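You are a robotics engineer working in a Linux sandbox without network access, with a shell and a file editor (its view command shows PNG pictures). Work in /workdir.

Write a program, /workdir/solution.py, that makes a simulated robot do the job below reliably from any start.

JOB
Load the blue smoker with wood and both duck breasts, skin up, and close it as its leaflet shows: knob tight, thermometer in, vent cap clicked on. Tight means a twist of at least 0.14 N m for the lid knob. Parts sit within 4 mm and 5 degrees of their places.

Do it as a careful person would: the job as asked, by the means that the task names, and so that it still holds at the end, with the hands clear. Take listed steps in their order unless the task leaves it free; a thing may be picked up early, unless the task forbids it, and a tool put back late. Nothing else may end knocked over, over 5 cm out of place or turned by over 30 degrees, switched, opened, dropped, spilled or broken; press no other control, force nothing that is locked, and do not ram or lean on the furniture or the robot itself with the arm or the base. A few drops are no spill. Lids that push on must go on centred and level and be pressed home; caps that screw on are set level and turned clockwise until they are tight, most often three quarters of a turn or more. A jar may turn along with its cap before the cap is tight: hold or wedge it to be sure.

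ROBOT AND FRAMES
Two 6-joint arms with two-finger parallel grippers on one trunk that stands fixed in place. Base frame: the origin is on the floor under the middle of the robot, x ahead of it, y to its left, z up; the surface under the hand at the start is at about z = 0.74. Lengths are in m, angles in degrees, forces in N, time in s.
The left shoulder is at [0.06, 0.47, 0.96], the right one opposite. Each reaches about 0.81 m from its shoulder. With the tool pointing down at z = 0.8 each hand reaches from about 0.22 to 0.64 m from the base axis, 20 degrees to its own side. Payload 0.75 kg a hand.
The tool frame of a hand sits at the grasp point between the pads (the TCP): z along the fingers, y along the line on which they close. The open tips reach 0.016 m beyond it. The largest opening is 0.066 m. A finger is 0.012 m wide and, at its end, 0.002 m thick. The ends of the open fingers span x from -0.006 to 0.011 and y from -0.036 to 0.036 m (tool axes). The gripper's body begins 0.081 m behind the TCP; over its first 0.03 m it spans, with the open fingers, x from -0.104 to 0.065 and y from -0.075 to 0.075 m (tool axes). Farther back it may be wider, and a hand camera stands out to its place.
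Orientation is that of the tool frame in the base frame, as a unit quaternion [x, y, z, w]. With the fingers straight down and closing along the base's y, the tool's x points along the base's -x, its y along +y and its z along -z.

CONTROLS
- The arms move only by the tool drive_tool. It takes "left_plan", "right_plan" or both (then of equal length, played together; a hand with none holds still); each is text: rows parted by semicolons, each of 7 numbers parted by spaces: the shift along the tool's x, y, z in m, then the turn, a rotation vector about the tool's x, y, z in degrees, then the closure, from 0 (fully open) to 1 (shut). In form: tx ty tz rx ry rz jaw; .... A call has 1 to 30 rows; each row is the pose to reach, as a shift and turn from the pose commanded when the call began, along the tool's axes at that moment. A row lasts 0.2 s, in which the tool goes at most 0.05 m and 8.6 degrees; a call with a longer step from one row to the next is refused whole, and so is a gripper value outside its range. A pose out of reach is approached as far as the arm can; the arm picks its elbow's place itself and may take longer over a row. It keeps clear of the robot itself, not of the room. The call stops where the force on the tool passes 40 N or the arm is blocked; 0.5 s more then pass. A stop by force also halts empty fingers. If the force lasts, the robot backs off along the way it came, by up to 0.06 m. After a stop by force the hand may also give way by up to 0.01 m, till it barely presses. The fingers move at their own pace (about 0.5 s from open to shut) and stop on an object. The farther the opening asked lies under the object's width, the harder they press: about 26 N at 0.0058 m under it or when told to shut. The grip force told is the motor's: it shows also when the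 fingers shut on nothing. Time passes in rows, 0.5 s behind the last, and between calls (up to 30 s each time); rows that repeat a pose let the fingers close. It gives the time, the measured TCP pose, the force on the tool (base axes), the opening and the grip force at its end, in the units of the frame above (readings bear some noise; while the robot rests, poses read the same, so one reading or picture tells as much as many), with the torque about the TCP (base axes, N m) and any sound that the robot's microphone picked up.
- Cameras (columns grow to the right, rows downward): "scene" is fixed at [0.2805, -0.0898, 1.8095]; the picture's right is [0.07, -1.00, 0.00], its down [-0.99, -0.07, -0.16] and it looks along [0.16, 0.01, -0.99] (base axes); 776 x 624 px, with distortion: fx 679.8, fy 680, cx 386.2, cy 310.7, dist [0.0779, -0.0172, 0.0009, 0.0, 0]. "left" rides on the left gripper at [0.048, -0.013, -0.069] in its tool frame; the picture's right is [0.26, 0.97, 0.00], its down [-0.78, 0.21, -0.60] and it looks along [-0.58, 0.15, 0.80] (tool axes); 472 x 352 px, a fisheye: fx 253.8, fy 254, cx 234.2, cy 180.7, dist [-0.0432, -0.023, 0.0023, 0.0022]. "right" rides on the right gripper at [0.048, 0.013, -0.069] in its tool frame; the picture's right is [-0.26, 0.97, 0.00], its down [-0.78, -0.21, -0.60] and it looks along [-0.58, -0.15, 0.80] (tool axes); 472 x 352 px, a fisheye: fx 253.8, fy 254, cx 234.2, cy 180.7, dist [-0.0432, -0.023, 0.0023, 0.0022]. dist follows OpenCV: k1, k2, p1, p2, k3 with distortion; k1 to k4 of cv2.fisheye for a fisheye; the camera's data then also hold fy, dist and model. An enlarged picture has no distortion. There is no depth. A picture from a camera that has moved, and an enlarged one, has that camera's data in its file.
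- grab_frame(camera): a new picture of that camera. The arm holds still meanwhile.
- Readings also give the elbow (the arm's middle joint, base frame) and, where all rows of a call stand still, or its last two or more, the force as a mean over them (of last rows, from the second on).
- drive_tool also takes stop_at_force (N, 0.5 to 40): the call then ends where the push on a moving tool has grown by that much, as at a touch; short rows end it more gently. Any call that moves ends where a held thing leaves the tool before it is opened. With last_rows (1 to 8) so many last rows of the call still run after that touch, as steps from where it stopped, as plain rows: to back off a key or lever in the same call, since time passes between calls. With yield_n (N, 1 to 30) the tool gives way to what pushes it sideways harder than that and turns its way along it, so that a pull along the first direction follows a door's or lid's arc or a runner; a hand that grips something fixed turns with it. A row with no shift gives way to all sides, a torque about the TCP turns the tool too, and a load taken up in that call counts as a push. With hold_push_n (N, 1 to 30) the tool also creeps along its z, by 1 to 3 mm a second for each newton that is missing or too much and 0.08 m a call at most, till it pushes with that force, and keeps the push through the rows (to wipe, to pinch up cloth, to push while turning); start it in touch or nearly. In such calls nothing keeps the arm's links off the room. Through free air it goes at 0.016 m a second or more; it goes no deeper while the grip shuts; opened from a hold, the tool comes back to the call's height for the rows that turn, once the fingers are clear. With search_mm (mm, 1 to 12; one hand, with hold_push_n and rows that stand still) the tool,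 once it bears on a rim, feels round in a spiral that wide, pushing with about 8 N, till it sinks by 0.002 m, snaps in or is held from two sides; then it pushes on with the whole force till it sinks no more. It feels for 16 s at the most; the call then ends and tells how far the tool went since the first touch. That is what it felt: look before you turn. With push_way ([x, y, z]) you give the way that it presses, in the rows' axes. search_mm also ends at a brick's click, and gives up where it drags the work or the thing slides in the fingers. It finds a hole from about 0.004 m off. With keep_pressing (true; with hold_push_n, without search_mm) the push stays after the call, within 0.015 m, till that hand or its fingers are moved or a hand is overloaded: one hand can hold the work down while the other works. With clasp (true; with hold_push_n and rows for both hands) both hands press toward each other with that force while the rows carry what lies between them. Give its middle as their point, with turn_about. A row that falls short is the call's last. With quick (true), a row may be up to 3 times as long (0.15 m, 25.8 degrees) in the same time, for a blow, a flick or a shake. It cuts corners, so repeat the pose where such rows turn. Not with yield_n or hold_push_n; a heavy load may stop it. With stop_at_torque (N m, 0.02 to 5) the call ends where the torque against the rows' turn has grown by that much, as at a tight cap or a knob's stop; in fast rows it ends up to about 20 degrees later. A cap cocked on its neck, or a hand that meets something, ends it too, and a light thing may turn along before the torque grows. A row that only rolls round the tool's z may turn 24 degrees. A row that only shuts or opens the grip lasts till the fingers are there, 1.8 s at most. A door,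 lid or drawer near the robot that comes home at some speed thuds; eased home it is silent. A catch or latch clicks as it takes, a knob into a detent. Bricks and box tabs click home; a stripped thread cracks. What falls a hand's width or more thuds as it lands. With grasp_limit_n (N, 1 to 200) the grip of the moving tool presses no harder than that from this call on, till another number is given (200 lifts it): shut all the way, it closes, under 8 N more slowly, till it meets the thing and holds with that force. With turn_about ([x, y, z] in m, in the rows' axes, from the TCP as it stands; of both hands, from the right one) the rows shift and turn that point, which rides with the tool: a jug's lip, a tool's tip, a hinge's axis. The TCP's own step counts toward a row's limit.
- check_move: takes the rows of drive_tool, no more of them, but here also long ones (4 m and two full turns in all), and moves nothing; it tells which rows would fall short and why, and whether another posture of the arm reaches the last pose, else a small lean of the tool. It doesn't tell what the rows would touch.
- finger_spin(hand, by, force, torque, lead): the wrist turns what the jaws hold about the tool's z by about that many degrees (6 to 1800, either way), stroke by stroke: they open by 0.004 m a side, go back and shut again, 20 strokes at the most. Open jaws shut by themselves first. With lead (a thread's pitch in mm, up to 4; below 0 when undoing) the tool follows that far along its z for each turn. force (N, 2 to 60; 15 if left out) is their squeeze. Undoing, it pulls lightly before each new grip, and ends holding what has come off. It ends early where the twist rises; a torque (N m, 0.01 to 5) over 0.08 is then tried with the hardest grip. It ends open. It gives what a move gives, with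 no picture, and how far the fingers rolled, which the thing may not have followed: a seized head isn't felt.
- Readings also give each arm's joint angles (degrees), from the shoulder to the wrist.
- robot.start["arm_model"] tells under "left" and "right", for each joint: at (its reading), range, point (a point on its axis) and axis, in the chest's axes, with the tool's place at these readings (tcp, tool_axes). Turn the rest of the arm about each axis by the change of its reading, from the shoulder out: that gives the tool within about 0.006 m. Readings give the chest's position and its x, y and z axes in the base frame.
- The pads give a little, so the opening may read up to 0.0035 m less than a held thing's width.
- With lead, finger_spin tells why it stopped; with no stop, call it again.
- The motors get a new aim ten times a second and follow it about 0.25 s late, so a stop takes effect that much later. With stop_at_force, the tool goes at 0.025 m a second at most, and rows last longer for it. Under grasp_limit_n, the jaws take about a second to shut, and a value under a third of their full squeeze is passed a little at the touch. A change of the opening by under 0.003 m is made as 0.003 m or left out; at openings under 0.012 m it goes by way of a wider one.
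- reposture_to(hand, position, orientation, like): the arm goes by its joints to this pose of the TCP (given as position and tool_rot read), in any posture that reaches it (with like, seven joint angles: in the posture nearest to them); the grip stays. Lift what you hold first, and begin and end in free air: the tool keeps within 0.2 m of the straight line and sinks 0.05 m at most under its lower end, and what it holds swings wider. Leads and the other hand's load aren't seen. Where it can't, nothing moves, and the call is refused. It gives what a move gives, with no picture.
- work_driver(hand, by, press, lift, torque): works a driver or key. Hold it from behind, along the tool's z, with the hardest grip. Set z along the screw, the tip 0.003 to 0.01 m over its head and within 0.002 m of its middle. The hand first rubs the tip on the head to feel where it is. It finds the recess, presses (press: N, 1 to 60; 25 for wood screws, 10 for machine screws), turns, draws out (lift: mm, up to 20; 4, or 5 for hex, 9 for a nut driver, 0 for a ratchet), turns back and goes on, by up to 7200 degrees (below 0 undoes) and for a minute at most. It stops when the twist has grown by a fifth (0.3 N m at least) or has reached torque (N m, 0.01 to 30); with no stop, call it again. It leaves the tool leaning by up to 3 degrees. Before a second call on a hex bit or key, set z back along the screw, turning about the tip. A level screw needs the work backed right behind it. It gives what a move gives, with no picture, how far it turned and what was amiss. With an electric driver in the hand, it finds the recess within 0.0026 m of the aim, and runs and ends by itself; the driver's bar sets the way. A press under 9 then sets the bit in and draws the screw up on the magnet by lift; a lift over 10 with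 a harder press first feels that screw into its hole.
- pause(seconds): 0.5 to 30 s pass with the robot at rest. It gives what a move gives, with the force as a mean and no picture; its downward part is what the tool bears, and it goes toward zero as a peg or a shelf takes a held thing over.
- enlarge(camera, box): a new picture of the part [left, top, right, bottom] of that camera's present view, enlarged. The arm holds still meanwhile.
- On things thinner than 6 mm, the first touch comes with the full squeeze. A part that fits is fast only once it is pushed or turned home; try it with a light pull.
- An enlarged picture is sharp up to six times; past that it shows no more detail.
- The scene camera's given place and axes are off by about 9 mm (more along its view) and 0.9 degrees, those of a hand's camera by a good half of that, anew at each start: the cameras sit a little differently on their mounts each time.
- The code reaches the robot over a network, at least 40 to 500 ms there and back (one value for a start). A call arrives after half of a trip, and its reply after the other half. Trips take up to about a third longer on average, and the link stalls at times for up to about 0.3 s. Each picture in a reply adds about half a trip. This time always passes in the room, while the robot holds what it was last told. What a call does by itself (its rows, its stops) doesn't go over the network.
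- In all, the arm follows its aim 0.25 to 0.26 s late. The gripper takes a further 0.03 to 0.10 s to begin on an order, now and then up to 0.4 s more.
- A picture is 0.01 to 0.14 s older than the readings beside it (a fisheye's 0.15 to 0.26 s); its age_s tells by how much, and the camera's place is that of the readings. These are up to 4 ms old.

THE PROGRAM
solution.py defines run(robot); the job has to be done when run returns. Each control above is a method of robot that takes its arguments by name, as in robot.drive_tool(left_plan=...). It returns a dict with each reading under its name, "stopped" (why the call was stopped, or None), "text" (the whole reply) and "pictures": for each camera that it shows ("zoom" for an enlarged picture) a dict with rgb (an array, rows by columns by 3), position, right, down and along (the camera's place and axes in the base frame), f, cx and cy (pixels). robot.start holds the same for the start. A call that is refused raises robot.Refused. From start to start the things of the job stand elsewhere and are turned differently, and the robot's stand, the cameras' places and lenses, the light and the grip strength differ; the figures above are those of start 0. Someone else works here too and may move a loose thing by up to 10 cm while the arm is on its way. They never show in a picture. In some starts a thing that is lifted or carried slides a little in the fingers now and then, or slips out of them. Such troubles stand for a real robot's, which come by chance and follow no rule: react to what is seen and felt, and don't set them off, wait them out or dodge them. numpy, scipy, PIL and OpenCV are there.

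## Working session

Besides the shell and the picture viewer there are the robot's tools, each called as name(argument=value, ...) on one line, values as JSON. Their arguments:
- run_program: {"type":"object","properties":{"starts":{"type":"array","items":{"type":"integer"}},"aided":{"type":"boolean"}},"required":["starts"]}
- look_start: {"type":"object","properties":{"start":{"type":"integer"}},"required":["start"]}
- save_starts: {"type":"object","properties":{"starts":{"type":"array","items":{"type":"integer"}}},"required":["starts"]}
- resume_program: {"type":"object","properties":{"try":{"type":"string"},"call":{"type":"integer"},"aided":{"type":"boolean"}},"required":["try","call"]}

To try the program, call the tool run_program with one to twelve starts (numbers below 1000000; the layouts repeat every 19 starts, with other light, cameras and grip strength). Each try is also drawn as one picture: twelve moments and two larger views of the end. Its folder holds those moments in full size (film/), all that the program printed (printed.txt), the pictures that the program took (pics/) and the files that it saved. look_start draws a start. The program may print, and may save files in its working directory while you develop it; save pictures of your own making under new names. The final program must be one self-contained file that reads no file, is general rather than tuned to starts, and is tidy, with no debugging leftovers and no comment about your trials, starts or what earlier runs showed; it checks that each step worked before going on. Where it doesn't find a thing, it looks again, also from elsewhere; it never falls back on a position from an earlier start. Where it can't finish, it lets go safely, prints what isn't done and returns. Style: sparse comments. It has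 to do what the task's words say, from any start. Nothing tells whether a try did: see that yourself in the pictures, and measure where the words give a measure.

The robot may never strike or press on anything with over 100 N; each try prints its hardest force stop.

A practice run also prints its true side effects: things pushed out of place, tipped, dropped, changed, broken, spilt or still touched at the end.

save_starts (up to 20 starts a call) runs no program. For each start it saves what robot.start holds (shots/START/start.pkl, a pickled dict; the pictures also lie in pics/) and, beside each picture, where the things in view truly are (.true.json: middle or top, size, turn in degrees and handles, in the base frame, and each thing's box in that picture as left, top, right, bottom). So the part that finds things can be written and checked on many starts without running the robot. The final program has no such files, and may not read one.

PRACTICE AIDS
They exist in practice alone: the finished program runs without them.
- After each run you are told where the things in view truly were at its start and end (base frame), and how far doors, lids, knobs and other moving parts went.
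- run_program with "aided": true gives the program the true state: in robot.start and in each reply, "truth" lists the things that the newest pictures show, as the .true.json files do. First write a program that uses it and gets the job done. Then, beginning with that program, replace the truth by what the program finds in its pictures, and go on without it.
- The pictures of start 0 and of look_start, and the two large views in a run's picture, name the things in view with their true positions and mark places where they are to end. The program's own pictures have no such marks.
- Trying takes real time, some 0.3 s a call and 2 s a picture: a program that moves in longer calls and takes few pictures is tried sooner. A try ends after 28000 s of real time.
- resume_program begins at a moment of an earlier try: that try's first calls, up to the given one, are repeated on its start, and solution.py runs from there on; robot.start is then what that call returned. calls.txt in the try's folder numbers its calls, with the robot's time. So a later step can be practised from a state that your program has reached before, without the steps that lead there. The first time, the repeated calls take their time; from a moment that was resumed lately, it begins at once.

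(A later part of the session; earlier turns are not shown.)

```bash
cd /workdir; cat src/f_world.py; cat src/i_hands.py
```

```text
# ---------------------------------------------------------------- the things and how they are seen

WIDE = "guard", "grid", "lid"
MISTAKES = {"block": [flat(0, 0, 90, 0)], "grid": [flat(0, -12, 0, 0), flat(0, 12, 0, 0)]}
COCKED = {"grid": [pose([-8 * s, 0, 2], ry(14 * s)) for s in (-1, 1)]}  # with one side on the pan's rim


class Thing:
    """A thing whose pose is kept relative to what bears it: the table, another thing or an arm."""

    def __init__(self, belief, name):
        self.belief, self.name, self.sort = belief, name, name.split()[0]
        self.kind, self.parent, self.found = KINDS[self.sort], None, False
        belief.put(name, flat(400, 0, 0), [100] * 6)
        self.slot, self.origin, self.last, self.sighting = None, None, None, (np.nan, self.place())
        self.tries, self.misses, self.sought = 0, 0, False
        self.by_feel = self.sort == "duck"  # pale skin hardly shows over steel

    @property
    def blocks(self):
        return [self.name] + (self.parent.blocks if self.parent else [])

    def place(self):
        return self.parent.place() @ self.belief[self.name] if self.parent else self.belief[self.name]

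    def known(self):
        return self.found and (not isinstance(self.parent, Thing) or self.parent.known())

    def rides(self, other):
        return self is other or self.parent is other or (isinstance(self.parent, Thing) and self.parent.rides(other))

    def is_propped(self):
        """Whether it is a wide part that has fallen on other things."""
        return self.sort in WIDE and not (self.parent or self.slot) and self.place()[2, 3] > TABLE + 4

    def wanted(self):
        """The share of edges that confirms it: less if it was missed before and yet had not moved."""
        return max(0.2, self.kind.least - 0.15 - 0.08 * self.misses)

    def lose(self):
        self.last, self.found = self.place(), False
        if self.misses > 2:  # something else was taken for it, so it may be anywhere
            self.sighting = np.nan, self.last

    def attach(self, parent, relative, sd):
        self.parent, self.found = parent, True
        self.belief.put(self.name, relative, sd)

    def rest(self, parent, z, shift, spin):
        """Takes the thing to stand level at a height in its new parent's frame."""
        T = inv(parent.place()) @ self.place() if parent else self.place()
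        self.attach(parent, flat(*T[:2, 3], yaw_of(T), z), [shift, shift, 0.3, 0.2, 0.2, spin])


class World:
    def __init__(self, robot):
        self.robot, self.belief = robot, Belief()
        self.things = {name: Thing(self.belief, name) for name in (
            "lid", "pan", "stand", "thermometer", "cap", "guard", "grid", "board", "duck 1", "duck 2", "knob",
            "block 1", "block 2", "block 3")}
        self.belief.put("scene", np.eye(4), [8, 8, 12, 0.7, 0.7, 0.7])
        self.arms = [Arm(robot, self.belief, name) for name in ("left", "right")]
        self.overview = Shot(robot.start["pictures"]["scene"])
        self.scene_mount = self.overview.T

    def known(self):
        return [thing for thing in self.things.values() if thing.known()]

    def scene_camera(self):
        error = self.belief["scene"]
        return pose(self.scene_mount[:3, 3] + error[:3, 3], error[:3, :3] @ self.scene_mount[:3, :3])

    def fit(self, shot, camera, blocks, subject, edges_at, size, slack=1.0, wanted=0.4):
        """Fits a subject's edges to a picture and takes the result in if enough of them match."""
        shot.T = start = camera()
        T, H = self.belief.slope(lambda: start @ inv(camera()) @ subject.place(), blocks + subject.blocks)
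        ray = np.r_[T[:3, 3] - start[:3, 3], 0, 0, 0] * 0.3 / size
        noise = np.diag([0.25] * 3 + [20 / size] * 3) ** 2 + np.outer(ray, ray)
        spread = H @ self.belief.cov @ H.T + slack ** 2 * noise
        rounds = 4 if np.trace(spread[:3, :3]) > 30 or np.trace(spread[3:, 3:]) > 12 else 2
        step, information, share, count = fit_edges(shot, edges_at, T, spread, rounds)
        good = share > wanted and count > (12 if share > 0.5 else 16)
        trace("  fit", subject.name, "ok" if good else "BAD", round(share, 2), count, step, "sd", np.sqrt(np.diag(spread))) if count or subject.name == self.focus else 0  # DEV
        if good:
            self.belief.absorb(H, spread, step, information)
            shot.T = camera()
        return share if good or (wanted > 1 and count > 12) else 0

    def around(self, thing, shot):
        """What may hide a thing in a picture; a hand's own load is masked instead."""
        near = [other for other in self.known()
                if other is not thing and norm((other.place() - thing.place())[:3, 3]) < 330
                and not (shot.fisheye and isinstance(other.parent, Arm))]
        return [(PLATFORM, pose(6 * EX))] + [(other.kind, other.place()) for other in near]

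    def fit_thing(self, shot, camera, blocks, thing, wanted=0.4):
        eye, others, floor = camera()[:3, 3], self.around(thing, shot), thing.kind.lowest(thing.place()) + 1
        return self.fit(shot, camera, blocks, thing, lambda T: visible_edges(thing.kind, T, eye, others, floor),
                        thing.kind.size[:2].max(), 3 if thing.sort == "duck" else 1, wanted)

    def locate(self, shot, camera, blocks, thing, wanted=0.4, doubts=(0, 4), enough=0.72):
        """Fits a thing as well as can be, trying with more doubt and from the poses it is easily mistaken for."""
        belief, loose = self.belief, isinstance(thing.parent, Arm)
        before = best = belief.save()
        most = 0
        scale = np.array([1, 0.25, 1, 0.3, 1.5, 0.3] if loose else [1, 1, 0, 0, 0, 1])
        mistakes = COCKED if thing.slot else {} if thing.parent else MISTAKES
        for doubt in doubts:
            for mistake in [np.eye(4)] + mistakes.get(thing.sort, []):
                belief.restore(before)
                belief.value[thing.name] = belief[thing.name] @ mistake
                belief.blur(thing.name, doubt * scale)
                if doubt and not loose and len(blocks) > 1:
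                    belief.blur(blocks[3], np.multiply(DRIFT, 2))
                share = self.fit_thing(shot, camera, blocks, thing, wanted)
                margin = 0.02 if not ((doubt or thing.slot) and most) else 0.15 if loose else 0.08
                bar = thing.kind.least + min(0.03 * doubt, 0.11) if doubt and loose else 0
                if share > max(most + margin, bar):
                    most, best = share, belief.save()
            if most > (0.5 if loose and not doubt else enough):
                break
        belief.restore(best)
        shot.T = camera()
        if most and thing.sort == "thermometer" and not is_tipped(thing.place()):
            self.read_dial(shot, thing)
        return most

    def read_dial(self, shot, thing):
        """Corrects the thermometer's turn about its stem from where its needle points, unless glare hides that."""
        def redness(points):
            return -sample(shot.tones, shot.project(apply(thing.place(), points + 52.8 * EZ))).sum(2)

        radii, across = np.linspace(3, 11.5, 12), np.linspace(-1.5, 1.5, 31)
        axes = np.array([rz(NEEDLE + angle).T for angle in range(360)])
        rays = redness(radii[:, None] * axes[:, None, 0])
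        profile = gaussian_filter1d(np.percentile(rays - np.median(rays, 0), 30, axis=1), 2, mode="wrap")
        angle = profile.argmax()
        strip = redness(radii[:, None, None] * axes[angle, 0] + across[:, None] * axes[angle, 1])
        weight = np.maximum(1e-9, 2 * strip - strip.max(1, keepdims=True) - strip.min(1, keepdims=True))
        angle = wrap(angle + np.degrees(np.polyfit(radii, weight @ across / weight.sum(1), 1)[0]))
        trace("  dial", round(angle, 1), "peak %.3f" % profile.max(), shot.fisheye)  # DEV
        if profile.max() > 0.012:
            self.belief.value[thing.name] = self.belief[thing.name] @ pose(R=rz(angle))

    def align(self, shot, camera, blocks, things):
        """Fits several things as one, which finds a camera's pose from far off."""
        anchor, eye, parts = things[0], camera()[:3, 3], []
        for thing in things:
            into = inv(anchor.place()) @ thing.place()
            rows = visible_edges(thing.kind, thing.place(), eye, self.around(thing, shot))
            parts.append(np.c_[apply(into, rows[:, :3]), rows[:, 3:6] @ into[:3, :3].T, rows[:, 6:9] @ into[:3, :3].T,
                               rows[:, 9:]][::2])
        return self.fit(shot, camera, blocks, anchor, lambda T: np.vstack(parts), 300, 6, 0.3)

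    def in_view(self, shot, thing):
        """The share of a thing's edges that a picture can show."""
        T, eye = thing.place(), shot.T[:3, 3]
        points = apply(T, visible_edges(thing.kind, T, eye, self.around(thing, shot))[:, :3])
        seen = sample(shot.free, np.r_[shot.project(points), [[0, 0]]][None], cv2.INTER_NEAREST).sum()
        return seen / max(1, len(visible_edges(thing.kind, T, eye, [])))

    def grab(self, camera):
        return Shot(self.robot.grab_frame(camera=camera)["pictures"][camera])

    def fit_fingers(self, shot, arm, wanted):
        return self.fit(shot, arm.camera, arm.blocks + [arm.mount], arm, lambda T: finger_edges(arm.width), 200, 0.5,
                        wanted)

    def calibrate(self, arm):
        """Finds where a hand's camera sits by the fingers, seen against one background after another."""
        shares = {}
        for x, yaw in itertools.product((360, 440, 280), (0, 60, -60)):
            arm.jump(pose([x, 200 * arm.side, 990], rz(yaw) @ DOWN))
            arm.open()
            self.focus = arm.name  # DEV
            shot = self.grab(arm.name)
            shares[shot] = self.fit_fingers(shot, arm, 2)
            if max(shares.values()) > 0.945 - 0.015 * len(shares):
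                break
        self.fit_fingers(max(shares, key=shares.get), arm, 0.6)
        arm.calibrated = True

    def look(self, arm, *things):
        """Looks with a hand's camera at what it holds, at these things and at landmarks; returns the shares matched."""
        shot, blocks, shares = self.grab(arm.name), arm.blocks + [arm.mount], {}
        trace("look", arm.name, "#%d" % mark(shot), "at", arm.place()[:3, 3], "q", arm.q); self.focus = things[0].name if things else None  # DEV
        if not arm.held and arm.width > OPEN - 3:
            self.fit_fingers(shot, arm, 0.6)
        shot.T = arm.camera()
        for finger in finger_solids(arm.width):
            shot.hide(arm.place(), finger, 1.2)
        if arm.held:
            shares[arm.held] = self.locate(shot, arm.camera, blocks, arm.held, 0.3, (0, 2, 5, 11))
            wired = arm.held.sort == "grid"
            for part in arm.held.kind.outlines if wired else arm.held.kind.solids:
                shot.hide(arm.held.place(), part, 1.2 if wired else 2)
        marks = [thing for thing in self.known() if not thing.rides(arm) and self.in_view(shot, thing) > 0.3]
        marks.sort(key=lambda thing: norm(thing.place()[:3, 3] - shot.T[:3, 3]) / thing.kind.size[:2].max() ** 0.5)
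        if marks and arm.doubt() > 3:
            self.align(shot, arm.camera, blocks, marks)
        for thing in [thing for thing in marks if thing not in things and thing.sort != "duck"][:3]:
            self.fit_thing(shot, arm.camera, blocks, thing, 0.55)
        doubts = (0,) if arm.held and arm.held.kind.size.max() > 150 else (0, 4)  # a wide load hides too much
        for thing in things:
            shares[thing] = self.locate(shot, arm.camera, blocks, thing, thing.wanted(), doubts,
                                        0.45 if arm.held else 0.72)
        keep(shot)  # DEV
        self.shot = shot
        return shares

    def hide_arms(self, shot):
        for arm in self.arms:
            _, points, _ = chain(arm.side, arm.q)
            for solid in hand_body(round(arm.width)).solids:
                shot.hide(arm.place(), solid, 10)
            for a, b in ((points[1], points[2]), (points[2], points[3])):
                shot.hide(np.eye(4), Solid(np.vstack([end + slab(40, 40, -40, 40).corners for end in (a, b)])), 10)

    def zoom(self, points, margin):
        """An enlarged scene picture around some points."""
        self.overview.T = self.scene_camera()
        pixels = self.overview.project(points)
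        low, high = pixels.min(0) - margin * 0.65, pixels.max(0) + margin * 0.65
        grow = np.maximum(0, 110 - (high - low)) / 2
        low, high = np.clip([low - grow, high + grow], 0, self.overview.size)
        if (high - low).min() < 20:
            return None
        shot = Shot(self.robot.enlarge(camera="scene", box=[int(v) for v in (*low, *high)])["pictures"]["zoom"])
        shot.T = self.scene_camera()
        self.hide_arms(shot)
        trace("zoom", "#%d" % mark(shot)); self.focus = None  # DEV
        return shot

    def look_from_above(self, *things):
        """Fits things on an enlarged scene picture; returns the shares matched."""
        shot = self.zoom(np.vstack([apply(thing.place(), thing.kind.wire) for thing in things]), 25)
        shares = dict.fromkeys(things, 0)
        for thing in things if shot else ():
            arm = isinstance(thing.parent, Arm) and thing.parent
            shares[thing] = self.fit_thing(shot, self.scene_camera, ["scene"], thing, 0.7 if arm else 0.5)
            if arm and thing.sort == "lid" and not shares[thing]:  # it blinds the hand's camera, so the arm may be off
                before = self.belief.save()
                self.belief.blur(arm.blocks[3], [3, 3, 0, 0, 0, 0.5])
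                shares[thing] = self.fit_thing(shot, self.scene_camera, ["scene"], thing, 0.8)
                if not shares[thing]:
                    self.belief.restore(before)
        keep(shot)  # DEV
        return shares

    def layout(self, *without):
        """The bodies around, with their poses, but for some things and what they bear."""
        return [(PLATFORM, np.eye(4))] + [(thing.kind, thing.place()) for thing in self.known()
                                          if not any(thing.rides(other) for other in without)]


def clearance(body, T, layout, far=30):
    return min([far] + [body.gap(T, other, U, far) for other, U in layout])


# ---------------------------------------------------------------- handling

WEIGHTS = {"pan": 12, "lid": 4.6, "guard": 1.8, "duck": 1.6, "stand": 1.3, "grid": 0.7}  # N
GRIPS = {"duck": 5, "cap": 3}  # N; anything else takes the full grip
DEPTHS = {"guard": 17, "grid": 15.5, "lid": 7, "knob": 8, "cap": 10.5, "thermometer": 34}  # from first touch to seat
RESTS = {"block": 7, "guard": 5, "duck": 7, "knob": 4.2, "cap": 5.2, "thermometer": 17}  # higher is not in the seat
LEVEL = {"grid": 3.2, "lid": 2.6}  # the most tilt in the seat
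UNGUIDED, PEGS = ("block", "guard", "duck"), ("knob", "thermometer")


class Hands(Survey):
    """Taking, carrying, sliding and setting down."""

    def confirm(self, arm, thing):
        """Checks a thing from close by; if glare hides it time and again, the scene camera's word has to do."""
        self.belief.blur(thing.name, [0.4, 0.4, 0, 0, 0, 0.4])
        if not self.look(arm, thing)[thing] and thing.misses < 2 and self.in_view(self.shot, thing) > 0.1:
            thing.misses += 1
            raise Trouble(f"the {thing.sort} is not where it was")

    def approach(self, arm, thing, hold):
        """Brings the open hand over a thing; returns what gives the tool pose at a height above the hold."""
        def aim(height=0.0):
            return raised(thing.place() @ hold.T, height)

        trace("GRASP", thing.name, arm.name, hold.note, thing.place()[:3, 3])  # DEV
        planned, arm.hold = thing.place(), hold
        above = arm.over(aim(), max(915, aim(90)[2, 3]))
        self.belief.blur(thing.name, np.multiply([2, 2, 5, 3, 3, 1], thing.is_propped()))
        for view in (above, lookout(320, 100 * arm.side), above):
            self.look_from(arm, view)
            trace("DOUBT", arm.name, round(arm.doubt(), 1))  # DEV
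            if view is above and arm.doubt() < 15:  # else it needs a view with more landmarks
                break
        arm.jaw = 1 - hold.opening / OPEN
        for height in (55, 22):
            arm.go(aim(height))
            self.confirm(arm, thing)
            if norm(between(planned, thing.place())[:3 if thing.sort in ROUND else 6]) > 20:
                raise Trouble(f"the {thing.sort} stands otherwise than planned")
        return aim

    def enclose(self, arm, thing, hold):
        aim = self.approach(arm, thing, hold)
        arm.go(aim(7), 8)
        arm.settle(aim(7), 1.0)
        if arm.creep(aim())[2] < -4.5:
            for other in HOLDS.get(thing.sort, []):
                other.cost += abs(other.T[:3, 1] @ hold.T[:3, 1])
            raise Trouble(f"the fingers meet something beside the {thing.sort}")
        arm.settle(aim())
        self.look(arm, thing); audit(self, thing, None); trace("  grasp miss", between(aim(), arm.place()))  # DEV

    def grip(self, arm, thing):
        most = arm.hold.width + (7 if thing.sort == "pan" else 3)
        arm.shut(GRIPS.get(thing.sort, 200))
        if arm.width > most and thing.sort in GRIPS:  # a light grip stalls if the fingertips rub on something
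            arm.creep(raised(arm.place(), 2.5))
            arm.shut(GRIPS[thing.sort])
        if not arm.hold.least < arm.width < most:
            raise Trouble(f"the fingers closed to {arm.width:.0f} mm on the {thing.sort}")

    def grasp(self, arm, thing, hold):
        self.enclose(arm, thing, hold)
        thing.misses += 1
        self.grip(arm, thing)
        if not (thing.origin and thing.is_propped()):
            thing.origin = thing.parent, self.belief[thing.name]
        thing.misses = 0
        relative = inv(arm.place()) @ thing.place()
        relative[1, 3] -= apply(relative, hold.point)[1]
        thing.attach(arm, relative, [1.2, 1, 1.2, 1.5, 2, 1.5])
        arm.held = thing

    def mislay(self, thing):
        """Notes that a thing has to be sought somewhere below where it was."""
        T = thing.place()
        floor = heights(apply(T, [thing.kind.middle]), self.layout(thing))[0]
        thing.attach(None, raised(T, floor - thing.kind.lowest(T)), [5] * 6)
        thing.lose()

    def let_go(self, arm, parent, z, shift=2.0, spin=2.0):
        thing, arm.held = arm.held, None
        if parent or tilt_of(thing.place()) < 10:
            thing.rest(parent, z, shift, spin)
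        else:
            self.mislay(thing)
        arm.relax()
        arm.open(arm.hold.release)
        ways = [raised(arm.place(), height) for height in (50, 35, 20)]
        arm.go(next((T for T in ways if arm.joints_for(T) is not None), ways[-1]), 12)
        if thing.found:
            self.look(arm, thing)
            audit(self, thing, thing.parent)  # DEV

    def check_load(self, arm, *things):
        """Looks at how the held thing sits, and at some other things."""
        thing = arm.held
        if arm.width < arm.hold.least:
            raise Trouble(f"the {thing.sort} slipped out")
        self.belief.blur(thing.name, [0.25, 0.1, 0.25, 0.3, 0.5, 0.2])
        shares = self.look(arm, *things)
        if things and thing.kind.size.max() > 100:
            audit(self, thing, things[0])  # DEV
            for other, share in self.look_from_above(thing, *things).items():
                shares[other] += share
        for other in things:
            if not shares[other] and self.in_view(self.shot, other) > 0.3:
                other.misses += 1
                raise Trouble(f"the {other.sort} is not where it was")
        if things and not shares[thing] and not thing.by_feel:  # it gets one fresh grip
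            thing.by_feel = True
            raise Trouble(f"the {thing.sort} is not seen in the hand")
        return shares[thing]

    def carry(self, arm, goal, margin):
        """Takes the held thing to a tool pose, as low as what stands on the way allows."""
        thing, start = arm.held, arm.place()
        layout, hand = self.layout(thing), hand_body(round(arm.width))

        def is_clear(tool):
            T = tool @ self.belief[thing.name]
            points = apply(T, thing.kind.wire)
            return (clearance(thing.kind, T, layout, margin) >= margin and clearance(hand, tool, layout, 14) >= 14
                    and (points[:, 2].min() > TABLE + 50 or self.room_at(points) > 15))

        for z in max(start[2, 3], goal[2, 3]) + np.arange(0, 150, 12):
            path = arm.path(at_height(start, z), at_height(goal, z))
            if path and all(is_clear(arm.place(q)) for q in path):
                if z > start[2, 3] + 2:
                    arm.go(at_height(start, z), 15)
                arm.go(at_height(goal, z), 20)
                if z > goal[2, 3] + 2:
                    arm.go(goal, 12)
                return
        raise Trouble(f"there is no way for the {thing.sort}")

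    def hover(self, arm, aim, parent, height, via=()):
        """Lifts the held thing and brings it over its place, by way of some points as far as they are in reach."""
        thing = arm.held
        arm.load = -WEIGHTS.get(thing.sort, 0) * EZ
        arm.go(raised(arm.place(), 22), 8)
        margin = 14 if self.check_load(arm) else 35
        for point in via:
            stop = nudge(aim(height), np.r_[point - (aim() @ self.belief[thing.name])[:2, 3], np.zeros(4)])
            if strain(arm, stop) < np.inf:
                self.carry(arm, stop, margin)
        self.carry(arm, aim(height), margin)
        if parent:
            self.belief.blur(parent.blocks[-1], [0.4, 0.4, 0, 0, 0, 0.2])
        for _ in range(3):
            self.check_load(arm, *[parent] * bool(parent))
            audit(self, thing, parent)  # DEV
            miss = between(arm.place(), aim(height))
            if norm(miss[:2]) < 2.5 and norm(miss[3:]) < 1.5:
                break
            arm.go(aim(height), 8)

    def line_up(self, arm, aim, parent, height):
        """Brings the held thing closely over its place."""
        foot = self.belief[arm.held.name][:3, 3]
        if norm((aim(height) - arm.place())[:3, 3]) > 5:
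            arm.go(aim(height), 10)
        for _ in range(3):
            arm.settle(aim(height), point=foot)
            self.check_load(arm, parent)
            audit(self, arm.held, parent)  # DEV
            if norm(between(arm.place() @ pose(foot), aim(height) @ pose(foot))[[0, 1, 5]]) < 0.9:
                break

    def lower(self, arm, aim, height, stir=0.0, end=-2.5):
        """Sets the held thing down from a height above its place, feeling for it; tells how high it came to rest."""
        foot = self.belief[arm.held.name][:3, 3]
        if stir:
            arm.creep(aim(height - 3), foot, learn=False)
            height -= 11
            miss = arm.creep(aim(height), foot, stir, learn=False)
            trace("  stirred to", round(height, 1), "miss", miss)  # DEV
            if miss[2] < -4:
                return height - miss[2]
        levels, step = np.linspace(height, end, int((height - end) / 6 + 2.6), retstep=True)
        rest = np.inf
        for height in levels[1:]:
            last, rest = rest, height - arm.creep(aim(height), foot, learn=False)[2]
            trace("  lowered to", round(height, 1), "rest", round(rest, 1), between(arm.place() @ pose(foot), aim(height) @ pose(foot)))  # DEV
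            if rest > height + 4 and rest > last + 0.6 * step:
                break
        return rest

    def seat(self, arm, aim, parent):
        """Lowers the held thing into its seat, feeling for the way in."""
        sort = arm.held.sort
        depth, peg = DEPTHS.get(sort, 0), sort in PEGS
        gap = depth + 4.5 + peg if depth else 7
        if sort == "guard":  # its skirts have to pass the ledges first
            self.line_up(arm, aim, parent, 48)
            self.lower(arm, aim, 48, end=gap + 2)
        for attempt, stir in enumerate((2, 3.5, 2.5, 4.5, 3)):
            self.line_up(arm, aim, parent, gap)
            rest = self.lower(arm, aim, gap, stir * (sort not in PEGS + UNGUIDED))
            trace("REST", sort, rest)  # DEV
            if peg and rest > 3:
                arm.press(6, **{"search_mm": 4} if rest > depth - 5 - depth / 10 else {})
                rest = (arm.place() - aim())[2, 3]
                trace("REST after search", rest)  # DEV
            if sort in LEVEL and rest < 5.5:
                self.belief.blur(arm.held.name, [2] * 6)
                seen = self.look(arm)[arm.held] > 0.42 - 0.03 * attempt
                trace("LEVEL", sort, round(rest, 1), turn_of(arm.held.place())[:2], round(tilt_of(arm.held.place()), 1)); audit(self, arm.held, parent)  # DEV
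                if seen and rest < 4.8 and tilt_of(arm.held.place()) < LEVEL[sort] - 0.4 * rest:
                    return
            elif rest < RESTS.get(sort, 0):
                if sort in UNGUIDED:
                    self.line_up(arm, aim, parent, max(rest, 0) + 0.5)
                return
            self.belief.blur(parent.blocks[-1], [1, 1, 0, 0, 0, 0.5])
        raise Trouble(f"the {sort} does not go into its seat")

    def put(self, arm, parent, goal, via=()):
        """Carries the held thing to a pose on the table or on another thing and lets it go there."""
        thing = arm.held

        def aim(above=0.0):
            return raised((parent.place() @ goal if parent else goal) @ inv(self.belief[thing.name]), above)

        miss = between(arm.place(), aim())
        if parent and thing.sort in UNGUIDED and norm(miss[:3]) < 9 and norm(miss[3:]) < 12:
            self.check_load(arm, parent)
            self.line_up(arm, aim, parent, 2)
        elif parent:
            self.hover(arm, aim, parent, max(parent.kind.size[2] + 15 - goal[2, 3], 20))
            self.seat(arm, aim, parent)
        else:
            self.hover(arm, aim, None, 22, via)
            self.lower(arm, aim, 22)
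        self.let_go(arm, parent, goal[2, 3])

    def set_aside(self, thing, plan, via=()):
        _, arm, hold, goal = plan
        self.grasp(arm, thing, hold)
        self.put(arm, None, goal, via)

    def drag(self, thing, choices, goal):
        plan = plan_drag(self.arms, thing, choices, goal, self.layout(thing))
        if not plan:
            raise Trouble(f"no hand can slide the {thing.sort}")
        arm, hold, end = plan
        self.grasp(arm, thing, hold)
        aim = end @ inv(self.belief[thing.name])
        arm.load = unit(arm.place()[:3, 3] - aim[:3, 3]) * WEIGHTS[thing.sort]
        with suppress(Trouble):
            way = between(arm.place(), aim)
            if norm(way[:2]) > 40:
                arm.go(nudge(aim, -way * 25 / norm(way[:2])), 10)
            arm.go(aim, 6)
        self.let_go(arm, None, TABLE, 5, 4)

    def shove(self, thing, arm, hold, end, beyond=3):
        """Slides a light thing with the fingers behind it, aiming beyond the end since the arm trails."""
        aim = self.approach(arm, thing, hold)
        arm.go(aim(), 6)
        arm.go(pose(beyond * unit((end - thing.place())[:3, 3])) @ end @ hold.T, 4)
        thing.attach(None, end, [3, 3, 0.3, 0.2, 0.2, 5])
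        arm.go(arm.over(arm.place(), TABLE + 120), 10)
        self.look(arm, thing)
```

```bash
cd /workdir; cat src/g_survey.py
```

```text
# ---------------------------------------------------------------- finding the things

# Mean and spread of a colour, as tones less those of the table, and what any other colour counts.
COLOURS = {
    "wood": ((0, 0, 0), (0.4, 0.12, 0.045), 0.05),
    "blue": ((-0.17, 0.65, 0.05), (0.4, 0.25, 0.12), 0.02),
    "steel": ((0.2, 0.25, 0.01), (0.3, 0.1, 0.06), 0.05),
    "black": ((-0.25, 0.25, 0), (0.25, 0.12, 0.06), 0.05),
    "rubber": ((-0.95, 0.28, 0), (0.3, 0.15, 0.08), 0.05),
    "red": ((0, -0.35, -0.35), (0.3, 0.22, 0.15), 0.05),
    "skin": ((0.22, 0.08, 0.045), (0.25, 0.11, 0.075), 0.15),
    "cherry": ((0.17, 0, 0.01), (0.11, 0.1, 0.05), 0.35),
    "pine": ((0.15, 0.02, 0.06), (0.4, 0.22, 0.085), 0.05),
    "pale": ((0.18, 0.05, 0.04), (0.4, 0.3, 0.055), 0.05),
    "flesh": ((-0.1, -0.15, -0.28), (0.3, 0.18, 0.12), 0.05),
}


def patch(x, y, z, a, b):
    return np.array([[x + i * a, y + k * b, z] for i in (-1, 0, 1) for k in (-1, 0, 1)])


AROUND = "wood", np.array([34 * rz(a)[:, 0] for a in range(0, 360, 30)])
PATCHES = {
    "pan": [("blue", patch(0, 0, 60, 52, 87))],
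    "lid": [("blue", patch(0, 0, 40, 55, 45)), ("rubber", patch(0, GROMMET, 46, 2, 2))],
    "guard": [("steel", patch(0, 0, 27, 42, 78))], "grid": [("wood", patch(0, 0, 2, 45, 78))],
    "block": [("pale", patch(0, 0, 13, 6, 5)), ("cherry", patch(0, 0, 17, 8, 7)), AROUND],
    "duck": [("skin", patch(0, 0, 24, 30, 8))],
    "knob": [("black", patch(0, 0, 22, 7, 7)), AROUND], "cap": [("red", patch(0, 0, 10, 4, 4))],
    "thermometer": [("steel", patch(0, 0, 48, 7, 7))], "stand": [("pine", patch(6, 0, 40, 1, 16))],
    "board": [("steel", np.vstack([patch(0, 0, 8, 6, 24), patch(0, 0, 8, 134, 27)]))],
}
FLESH_UP = [("flesh", patch(0, 0, 2, 30, 8))]
ROUND = "knob", "cap", "thermometer"
SYMMETRY = {"lid": 360, "stand": 360} | dict.fromkeys(ROUND, 1)
TIPPED = {"block": [ry(90), rx(90)], "cap": [ry(90), ry(180)], "knob": [ry(66), ry(97), ry(180)],
          "thermometer": [ry(68), ry(90), ry(180)], "duck": [ry(180)]}
INVERTED = {"cap": 0.22, "knob": 0.1, "thermometer": 0.1}  # bonuses, as the upright outline fits these as well
PROPPED = [ry(a) for a in (0, -17, 17, -33, 33)] + [rx(-17), rx(17)]
UNDERSIDES = {"guard": 22.5, "grid": 0, "lid": 37}
ON_STAND = {"thermometer": flat(-18, 0, 0, 6), "cap": flat(22, 0, 0, 40)}
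SURE, LIKELY = 0.33, 0.2  # merits of a place found for a thing
ORIGIN, CELLS, PITCH = np.array([50, -720]), (400, 680), 2


class TopView:
    """A picture redrawn from above on a level plane."""

    def __init__(self, shot, z):
        self.eye, self.z = shot.T[:3, 3], z
        x, y = np.indices(CELLS) * PITCH + ORIGIN[:, None, None]
        pixels = shot.project(np.dstack([x, y, np.full(CELLS, z)]))
        self.free = sample(shot.free, pixels, cv2.INTER_NEAREST) > 0
        self.tones = sample(shot.tones, pixels)
        table = self.free & (abs(x - 375) < 145) & (abs(y + 100) < 330) & (self.tones[..., 1] < -0.12)
        self.tones -= np.median(self.tones[table], 0) if table.any() else 0

    def likeness(self, colour):
        mean, spread, least = COLOURS[colour]
        tones = self.tones - mean
        if colour == "cherry":
            tones[..., 0] -= cv2.resize(median_filter(self.tones[::4, ::4, 0], 9), CELLS[::-1])
        return (least + (1 - least) * np.exp(-0.5 * ((tones / spread) ** 2).sum(2)) * self.free).astype("f4")

    def edge_maps(self):
        """The strength of edges for eight directions of their normal."""
        gx, gy = np.gradient(self.tones, axis=(0, 1))
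        sizes = [norm(gx * np.cos(a) + gy * np.sin(a), axis=2) for a in np.arange(8) * np.pi / 8]
        sizes = [np.maximum(0, sizes[k] - 0.7 * sizes[(k + 4) % 8]) for k in range(8)]
        return [np.where(self.free, cv2.GaussianBlur(cv2.dilate(size / (size + 0.03), np.ones((2, 2))), (0, 0), 0.8),
                         0.2).astype("f4") for size in sizes]

    def cells(self, points):
        points = self.eye + (points - self.eye) * (self.z - self.eye[2]) / (points[:, 2:] - self.eye[2])
        return (points[:, :2] - ORIGIN) / PITCH


def search(shot, sort, z, patches, rest=np.eye(3), area=None):
    """The scores and poses at which a picture looks most like a thing resting at height z, within an area."""
    kind, found = KINDS[sort], []
    patches = FLESH_UP if sort == "duck" and rest[2, 2] < 0 else patches
    view = TopView(shot, z + 0.6 * kind.size[2])
    edges, colours = view.edge_maps(), [view.likeness(colour) for colour, _ in patches]
    half = int(np.clip((view.eye[2] - z) / 16, 20, 60))
    period = 360 if abs(rest[2, 2]) < 0.9 and sort in ROUND else SYMMETRY.get(sort, 180)
    yaws = np.arange(0, period, np.clip(800 // kind.size[:2].max(), 4, 10))
    tile = np.dstack(np.indices((2 * half, 2 * half))) * PITCH

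    def mean_at(maps, cells, weights):
        total = np.zeros((2 * half, 2 * half), "f4")
        for image, (i, k), weight in zip(maps, np.rint(cells).astype(int) - half, weights):
            if min(i, k) >= 0:
                part = image[i:i + 2 * half, k:k + 2 * half]
                total[:part.shape[0], :part.shape[1]] += weight * part
        return total / (np.sum(weights) + 1e-9)

    for x, y in itertools.product(np.arange(190, 700, 2 * half * PITCH), np.arange(-560, 500, 2 * half * PITCH)):
        places = tile + [x, y]
        for yaw in yaws:
            T = kind.lying(rz(yaw) @ rest, *places[half, half], z)
            score = (places[..., 0] < 720) * (area(places, yaw) if area else 1.0)
            for image, (_, points) in zip(colours, patches):
                score = score * mean_at([image] * len(points), view.cells(apply(T, points)), [1] * len(points))
            if score.max() < 0.15:
                continue
            rows = visible_edges(kind, T, view.eye, [])
            points = apply(T, rows[:, :3])
            cells = view.cells(points)
            tangent = view.cells(points + rows[:, 3:6] @ T[:3, :3].T) - cells
            bins = (np.rint(np.arctan2(tangent[:, 1], tangent[:, 0]) * 8 / np.pi).astype(int) + 4) % 8
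            score = np.sqrt(score) * mean_at([edges[k] for k in bins], cells, rows[:, 12])
            for _ in range(4):
                i, k = np.unravel_index(score.argmax(), score.shape)
                found.append((score[i, k], places[i, k], yaw))
                score[max(0, i - 8):i + 9, max(0, k - 8):k + 9] = 0
    best = []
    for score, place, yaw in sorted(found, key=lambda item: -item[0])[:600]:
        if score > 0.15 and all(norm(place - other) > 0.6 * kind.size[:2].min() for _, other, _ in best):
            best.append((score, place, yaw))
    return [(score, kind.lying(rz(yaw) @ rest, *place, z)) for score, place, yaw in best[:4]]


def lookout(x, y, z=980):
    return pose([x, y, z], ry(8) @ DOWN)


def footing(kind, inset, z=0):
    (a, b), reach = kind.size[:2] / 2 - inset, 1.1 if kind is KINDS["duck"] else 2  # a breast has no corners
    return [(x, y, z) for x in np.arange(-a, a + 1.5, 3) for y in np.arange(-b, b + 1.5, 3)
            if np.hypot(x / a, y / b) < reach]


def leaning(kind, T, layout, inset):
    """The pose in which a flat thing let down at T comes to rest on the bodies under it, but for its very rim."""
    points = apply(T, footing(kind, inset))
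    cloud = np.c_[points[:, :2] - T[:2, 3], heights(points, layout)]
    planes = Solid(np.r_[cloud, np.zeros((1, 3))]).planes
    plane = max(planes[planes[:, 2] > 0.01], key=lambda plane: plane[3] / plane[2])
    tilt = unit(np.cross(EZ, plane[:3])) * np.degrees(np.arccos(plane[2]))
    return pose([*T[:2, 3], -plane[3] / plane[2]], turn(tilt) @ T[:3, :3])


class Survey(World):
    """Keeps track of what stands where on the table."""

    def __init__(self, robot):
        super().__init__(robot)
        self.left_end, self.room, self.tones = -np.inf, None, None
        self.beyond, self.explored = np.full(CELLS, 20.0), False  # the room where the scene camera does not see
        for name, T in ON_STAND.items():
            self.things[name].attach(self.things["stand"], T, [1, 1, 0.3, 0.5, 0.5, 2])

    def rise(self, arm, z=905):
        for _ in range(4):
            with suppress(Stopped):
                if arm.place()[2, 3] < z - 8:
                    arm.go(arm.over(arm.place(), z), 20)

    def park_arms(self):
        for arm in self.arms:
            if not arm.parked:
                self.rise(arm)
                arm.jump(pose([20, arm.side * 200, 1030], rz(-arm.side * 90) @ DOWN))
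                arm.parked = True

    def look_from(self, arm, view):
        arm.jump(view)
        arm.open()
        self.look(arm)

    def suppose(self, thing, T, camera, blocks, firm):
        """Puts a thing where a camera seems to show it, as unsure as that camera's pose."""
        relative = inv(camera()) @ T

        def seen():
            eye, there = camera()[:3, 3], camera() @ relative
            position = eye + (there[:3, 3] - eye) * (T[2, 3] - eye[2]) / (there[2, 3] - eye[2])
            return pose(position, rz(yaw_of(there @ inv(T))) @ T[:3, :3])

        shift, spin = 3 + thing.kind.size.max() / 40, 2 + 250 / thing.kind.size.max()
        rise, tilt = (4, 7) if not firm else (0.7, 2) if is_tipped(T) else (0.3, 0.1)
        thing.parent, thing.found = None, True
        self.belief.derive(thing.name, seen, blocks, [shift, shift, rise, tilt, tilt, spin])

    def trail(self, thing, z, reach):
        """Where a lost thing can be: where it was, or within reach where the table has changed since it was seen."""
        tones, then = thing.sighting
        still = norm(cv2.GaussianBlur(self.tones - tones, (0, 0), 1.5), axis=2) < 0.06
        still = cv2.erode(still.astype("u1"), np.ones((int(thing.kind.size[:2].min() * 0.64) | 1,) * 2))

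        def area(places, _):
            pixels = self.overview.project(np.dstack([places, np.full(places.shape[:2], z + thing.kind.size[2] / 2)]))
            way = norm(places - thing.last[:2, 3], axis=2)
            changed = sample(still, pixels, cv2.INTER_NEAREST) == 0
            return (way < 15) | (norm(places - then[:2, 3], axis=2) < 15) | ((way < reach) & changed)

        return area

    def searches(self, thing):
        """Where and how to search for a thing, in order: the height, colours, ways of resting and area."""
        sort, last, board = thing.sort, thing.last, self.things["board"]
        riders = [other for other in self.things.values() if other.parent is thing and other.found]
        plain, upright = PATCHES[sort][:sort not in ("pan", "grid")], [np.eye(3)]
        full = PATCHES[sort] + [(colour, apply(self.belief[other.name], points))
                                for other in riders for colour, points in PATCHES[other.sort]]

        def on_board(places, yaw):
            local = (places - board.place()[:2, 3]) @ board.place()[:2, :2]
            return (abs(local) < [100, 12]).all(2) & (abs(wrap(yaw - yaw_of(board.place()), 180)) < 12)

        if sort == "duck" and board.known() and last is None:
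            yield TABLE + board.kind.size[2], full, upright, on_board
        if last is not None:
            z = thing.kind.lowest(last)
            yield z, plain, upright + TIPPED.get(sort, []), self.trail(thing, z, 140)
        z = TABLE + (thing.slot[3] if thing.slot else 0)
        area = None if last is None else self.trail(thing, z, np.inf)
        yield z, plain if riders and sort != "stand" else full, upright, area
        if last is not None and sort in TIPPED:
            yield z, plain, TIPPED[sort], area

    def candidates(self, thing, shot, z, patches, rests, area):
        """The likely poses of a thing with their scores, the likeliest first."""
        free, usual = shot.free.copy(), -90 if thing.last is None else yaw_of(thing.last)
        for other in self.known():
            if other.sort == thing.sort or not (area or (other.sort, thing.sort) == ("board", "duck")):
                for solid in other.kind.solids:
                    shot.hide(other.place(), solid, 0)
        for wall in PAN_WALLS * (thing.sort == "grid" and self.things["pan"].found):  # its rim looks like the frame
            shot.hide(self.things["pan"].place(), wall, 7)
        places = [place for rest in rests for place in search(shot, thing.sort, z, patches, rest, area)]
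        places.sort(key=lambda place: -place[0])
        shot.free = free
        trace("FIND", thing.name, area and area.__name__, [(round(float(s), 2), T[:2, 3], round(tilt_of(T))) for s, T in places[:6]])  # DEV
        sided = thing.sort in SYMMETRY and not thing.slot and (thing.sort != "stand" or thing.last is None)
        return [(score, T if sided or is_tipped(T) else flat(*T[:2, 3], wrap(yaw_of(T) - usual, 180) + usual, T[2, 3]))
                for score, T in places[:9]]

    def restings(self, thing, T, eye):
        """The poses that a thing appearing at T may have, each with its bearer, if seated, and whether it lies flat."""
        kind, layout = thing.kind, self.layout(thing)
        sight = apply(T, kind.middle) - eye

        def at(z):
            return pose(T[:3, 3] + sight * (z - kind.lowest(T)) / sight[2], T[:3, :3])

        if thing.slot:
            return [(T, None, True)]
        seats = [(self.things[name], flat(0, y, 0, z)) for sort, name, y, z in SLOTS if sort == thing.sort]
        seats += [(self.things["stand"], seat) for sort, seat in ON_STAND.items() if sort == thing.sort]
        seats = [(bearer, bearer.place() @ seat) for bearer, seat in seats if bearer.known() and not is_tipped(T)]
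        seated = [(at(U[2, 3]), bearer, True) for bearer, U in seats if norm((at(U[2, 3]) - U)[:2, 3]) < 10]
        z = kind.lowest(T)
        for _ in range(2):
            z = heights(apply(at(z), [kind.middle]), layout)[0]
        firm, alone = (np.ptp(heights(apply(at(z), kind.middle + scale * (kind.wire - kind.middle)), layout)) < 2
                       for scale in (0.8, 1.15))
        if thing.last is None:
            return [(at(z) if firm else T, None, True)]
        poses = [at(z)] * (thing.sort != "thermometer" or is_tipped(T))  # it cannot stand on its stem
        if thing.sort in ("knob", "cap") and 45 < tilt_of(T) < 150:  # the search hardly tells which way it points
            poses = [kind.lying(rz(a) @ T[:3, :3], *apply(at(z), kind.middle)[:2], z) for a in range(0, 360, 45)]
        if not firm and not is_tipped(T) and thing.sort not in ROUND:
            leans = [leaning(kind, at(z / 2 + TABLE / 2 + 5), layout[1:], inset) for inset in (1.5, 8)]
            poses += [U for U in [at(TABLE)] + leans if not is_tipped(U)]
        props = [at(TABLE + height) @ pose(kind.middle - R @ kind.middle, R) for height in (12, 30, 48, 66)
                 for R in PROPPED if thing.sort in WIDE and not alone]
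        return (seated + [(U, None, firm) for U in poses]
                + [(U, None, False) for U in props if kind.lowest(U) > TABLE - 10])

    def clashes(self, thing, bearer):
        """Whether a thing would stand inside another one that it cannot have knocked away."""
        core = apply(thing.place(), thing.kind.middle + 0.6 * (thing.kind.wire - thing.kind.middle))
        least = 120 * (thing.sort in WIDE and thing.last is not None)
        return any(other.kind.gap_to(apply(inv(other.place()), core), 1) < -5 for other in self.known()
                   if not (other.slot or other.rides(thing) or other is bearer or other.kind.size.max() < least))

    def buoy(self, thing, eye):
        """Draws a propped part toward the eye, which hardly tells its distance, until it sinks into nothing."""
        T = thing.place()
        points, sight = apply(T, footing(thing.kind, 4, UNDERSIDES[thing.sort])), eye - T[:3, 3]
        depth = (heights(points, self.layout(thing)) - points[:, 2]).max(initial=TABLE - thing.kind.lowest(T))
        trace("  buoy", round(depth, 1))  # DEV
        if 0 < depth < 14:
            self.belief.value[thing.name] = pose(sight * depth / sight[2]) @ T

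    def bed(self, thing, eye):
        """Lays a breast on what is under it, since its outline hardly tells its height and tilt."""
        kind, T = thing.kind, thing.place()
        sight = apply(T, kind.middle) - eye
        for _ in range(2):
            middle = eye + sight * (apply(T, kind.middle) - eye)[2] / sight[2]
            T = leaning(kind, flat(*middle[:2], yaw_of(T)), self.layout(thing)[1:], 7)
        T[:2, 3] += (middle - apply(T, kind.middle))[:2]
        trace("  bed", T[:3, 3], round(tilt_of(T), 1))  # DEV
        if tilt_of(T) < 22:
            thing.attach(None, T, [3, 3, 0.7, 2, 1, 3])

    def match(self, thing, T, firm, shot, camera, blocks):
        """Fits a thing from a supposed pose; a wide one that may lean is fitted anew from where that led."""
        before = self.belief.save()
        for _ in range(1 if firm or thing.sort not in WIDE else 2):
            self.belief.restore(before)
            self.suppose(thing, T, camera, blocks, firm)
            share, T = self.locate(shot, camera, blocks, thing, 0.4, doubts=(0,)), thing.place()
            if not share:
                break
        return share

    def find_in(self, thing, shot, camera, blocks, bar):
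        """Searches a picture for a thing and checks the likely places, on enlarged pictures if it is the scene's.

        Returns the merit of the best place, which is taken if that passes the bar.
        """
        before, parent, best = self.belief.save(), thing.parent, None
        most, sure, plenty = 0, False, 0.26 if thing.sort in WIDE and thing.last is not None else 0.12
        for how in list(self.searches(thing)):
            shot.T = camera()
            for score, T in [] if sure else self.candidates(thing, shot, *how):
                if sure and norm((T - best[1])[:2, 3]) > 45:
                    continue
                close = shot if shot.fisheye else self.zoom(apply(T, thing.kind.wire), 30)
                for U, bearer, firm in self.restings(thing, T, camera()[:3, 3]) if close else []:
                    share = self.match(thing, U, firm, close, camera, blocks)
                    share *= min(1, 2 * self.in_view(close, thing)) * (not self.clashes(thing, bearer))
                    stayed = thing.last is not None and norm(between(thing.last, thing.place())[:3]) < 6
                    share += 0.08 * stayed + 0.06 * bool(bearer) - 0.04 * (not firm)
                    share += INVERTED.get(thing.sort, 0) * (tilt_of(U) > 150)
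                    trace("   as", round(tilt_of(U)), U[:3, 3], bearer and bearer.name, firm, round(share, 2), "->", thing.place()[:3, 3], round(tilt_of(thing.place())))  # DEV
                    share -= thing.kind.least
                    if share > -0.1 and share + score / 2 > most:
                        most, best = share + score / 2, (self.belief.save(), U, bearer, firm)
                        sure = share > plenty and most > SURE
                    self.belief.restore(before)
                    thing.parent, thing.found = parent, False
                keep(close)  # DEV
        if most > bar:
            saved, U, bearer, firm = best
            self.belief.restore(saved)
            thing.parent, thing.found, thing.sought, thing.misses = None, True, False, 0
            thing.sighting = self.tones, thing.place()
            if bearer:
                thing.rest(bearer, (inv(bearer.place()) @ U)[2, 3], 1.5, 1.5)
            elif thing.sort in WIDE and (thing.is_propped() or not firm):
                self.buoy(thing, camera()[:3, 3])
            elif thing.sort == "duck" and not (firm or is_tipped(U)):
                self.bed(thing, camera()[:3, 3])
            audit(self, thing, None)  # DEV
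        trace("MERIT", thing.name, round(most, 2), bar)  # DEV
        return most

    def look_for(self, thing, view=None, bar=SURE):
        """Searches for a thing from a view, which is an arm and its pose, or else with the scene camera."""
        if view is None:
            return self.find_in(thing, self.overview, self.scene_camera, ["scene"], bar)
        arm, T = view
        self.look_from(arm, T)
        merit = self.find_in(thing, self.shot, arm.camera, arm.blocks + [arm.mount], bar)
        self.park_arms()
        return merit

    def scan(self, thing):
        """Searches from many views, the nearest first; if none leaves no doubt, it takes the best."""
        last = (400, 0) if thing.last is None else thing.last[:2, 3]
        views = [(self.arms[y <= 0], lookout(x, y)) for x in (200, 320, 470) for y in (-400, -200, 0, 200, 380)]
        views = sorted([(arm, T) for arm, T in views if arm.joints_for(T) is not None],
                       key=lambda view: norm(view[1][:2, 3] + [60, 0] - last)) + [None]
        merits = []
        while not thing.found and len(merits) < len(views):
            merits.append(self.look_for(thing, views[len(merits)]))
        if not thing.found and max(merits) > LIKELY:
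            self.look_for(thing, views[np.argmax(merits)], LIKELY)
        return thing.found

    def survey(self):
        """Checks the things on the table against a new scene picture and finds those that have gone."""
        self.park_arms()
        shot = self.overview = self.grab("scene")
        shot.T = self.scene_camera()
        self.hide_arms(shot)
        self.tones = np.where(shot.free[..., None], shot.tones, np.nan)
        trace("SURVEY #%d" % mark(shot)); self.focus = None  # DEV
        for thing in self.things.values():
            if not thing.found and thing.last is not None and self.look_for(thing) <= SURE:
                if thing.sort in WIDE and not thing.sought:  # it may hide others
                    self.scan(thing)
        enough = 0.95 if any(map(Thing.is_propped, self.known())) else 0.5
        standing = [thing for thing in self.things.values() if not thing.parent and thing.sort != "duck"]
        riding = [thing for thing in self.things.values()
                  if not (thing in standing or thing.slot or thing.sort == "pan")]
        for things in (standing, riding):
            for thing in things:
                if thing.found and thing.misses < 3 and self.in_view(shot, thing) > enough:
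                    if (self.fit_thing(shot, self.scene_camera, ["scene"], thing, 2) > 0.55
                            or self.look_from_above(thing)[thing]):
                        thing.sighting = self.tones, thing.place()
                    else:
                        thing.lose()
                elif thing.found and thing.misses:
                    thing.lose()
            for thing in [thing for thing in things if not thing.found and self.look_for(thing) <= SURE]:
                if not thing.sought and not self.scan(thing):
                    thing.sought = thing.last is not None and thing.sort not in ("pan", "lid")  # it may be covered
                    if not thing.sought:
                        raise Trouble(f"the {thing.sort} is nowhere to be seen")
        shot.T = self.scene_camera()
        keep(shot)  # DEV
        self.room = self.map_table(shot)

    def explore(self):
        """Maps with a hand's camera the far right of the table, which the scene camera may not show."""
        arm = self.arms[1]
        self.explored = True
        for y in (-520, -400):
            self.look_from(arm, lookout(250, y, 1000))
            self.beyond = self.map_table(self.shot)

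    def map_table(self, shot):
        """How far each point of the table is from things that are no part of the job."""
        view = TopView(shot, TABLE)
        for thing in self.known():
            shot.hide(thing.place(), Solid(thing.kind.wire), 12)
            self.left_end = max(self.left_end, apply(thing.place(), thing.kind.wire)[:, 1].max())
        x, y = np.indices(CELLS) * PITCH + ORIGIN[:, None, None]
        unknown = (cv2.erode(TopView(shot, TABLE).free.astype("u1"), np.ones((5, 5))) > 0) & (x > 240) & (x < 640)
        sharp = norm(np.dstack(np.gradient(view.tones, axis=(0, 1))), axis=2) > 0.04
        odd = (view.likeness("wood") < 0.15) & ((view.tones[..., 0] > 0.05) | (view.tones[..., 2] < -0.1))
        odd = (odd | sharp) & unknown & (y < self.left_end - 35)
        _, clusters = cv2.connectedComponents(cv2.dilate(odd.astype("u1"), np.ones((13, 13))))
        bare = np.ones(CELLS, "u1")
        for k in np.nonzero(np.bincount(clusters[odd]) > 150)[0]:
            cv2.fillConvexPoly(bare, cv2.convexHull(np.argwhere(odd & (clusters == k))[:, ::-1].astype("i4")), 0)
        return np.where(view.free, cv2.distanceTransform(bare, cv2.DIST_L2, 3) * PITCH, self.beyond)

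    def room_at(self, points):
        i, k = np.clip((points[:, :2] - ORIGIN) // PITCH, 0, np.subtract(CELLS, 1)).astype(int).T
        return self.room[i, k].min()

    def is_bare(self, points):
        return self.room_at(points) > 40 and points[:, 1].max() < self.left_end - 35
```

```bash
cd /workdir/dev; grep -n -E "!!!|Setback|Not done|GRASP|SURVEY|MERIT" ../runs/068_start272/printed.txt | cut -c1-170 | tail -60
```

```text
2:Setback: the fingers closed to 28 mm on the cap.
3:Setback: the fingers closed to 28 mm on the cap.
4:Setback: the right arm stopped: stopped in row 4 (right hand): the held thing left the tool; the commanded pose is now the measured one.
5:Not done: put the stand back.
```

```bash
cd /workdir/dev; cat sv.py; cat capinv.py; ls ../runs/068_start272 | head -20
```

```text
# sv.py RUN k n1 n2 ... : overlay of the fits of shots
from lib import *
def load(run,n):
    d=pickle.load(open(glob.glob(f'/workdir/runs/{run}*/shot{n:03d}.pkl')[0],'rb')); s=Shot(d['lens']); s.T=d['T']; s.d=d; s.free0=s.free.copy(); s.free=np.unpackbits(d["free"])[:s.free.size].reshape(s.free.shape); return s
if __name__=='__main__':
    ims=[]
    for a in sys.argv[3:]:
        n,*b=a.split(':'); s=load(sys.argv[1],int(n)); k=float(sys.argv[2])
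        im=show(s,[(s,u,w) for u,w in s.d['dbg']],k)
        if b: l,t,r,bt=[int(int(v)*k) for v in b[0].split(',')]; im=im[t:bt,l:r]
        ims.append(label(im,n))
    pack(ims)
import glob, re, sys, numpy as np
sort=sys.argv[1]
for d in sorted(glob.glob('/workdir/runs/0[4-9]*_start*')):
    try: L=open(d+'/trace.txt').read().split('\n')
    except: continue
    for i,l in enumerate(L):
        if 'MERIT '+sort in l and 'AUDIT '+sort in L[i-1]:
            j=i-1
            while j>0 and 'MERIT' not in L[j] and 'SURVEY' not in L[j]: j-=1
            best={}
            for k in range(j,i):
                m=re.search(r'   as (\d+) \[.*?\] (\S+) (\w+) (\S+) ->',L[k])
                if m:
                    t=int(m.group(1)); t=0 if t<30 else 180 if t>150 else 90
                    best[t]=max(best.get(t,-1),float(m.group(4)))
            m=re.search(r'tilt est (\S+) true (\d+)',L[i-1])
            if m and (len(best)>1 or int(m.group(2))>10): print(d[-12:], l.split()[0], 'est',m.group(1),'true',m.group(2), best, 'fish' if any('look ' in x for x in L[j-12:i]) else '')
calls.txt
film
film.png
moves.pkl
pics
printed.txt
shot001.pkl
shot002.pkl
shot003.pkl
shot004.pkl
shot005.pkl
shot006.pkl
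shot007.pkl
shot008.pkl
shot009.pkl
shot010.pkl
shot011.pkl
shot012.pkl
shot013.pkl
shot014.pkl
```

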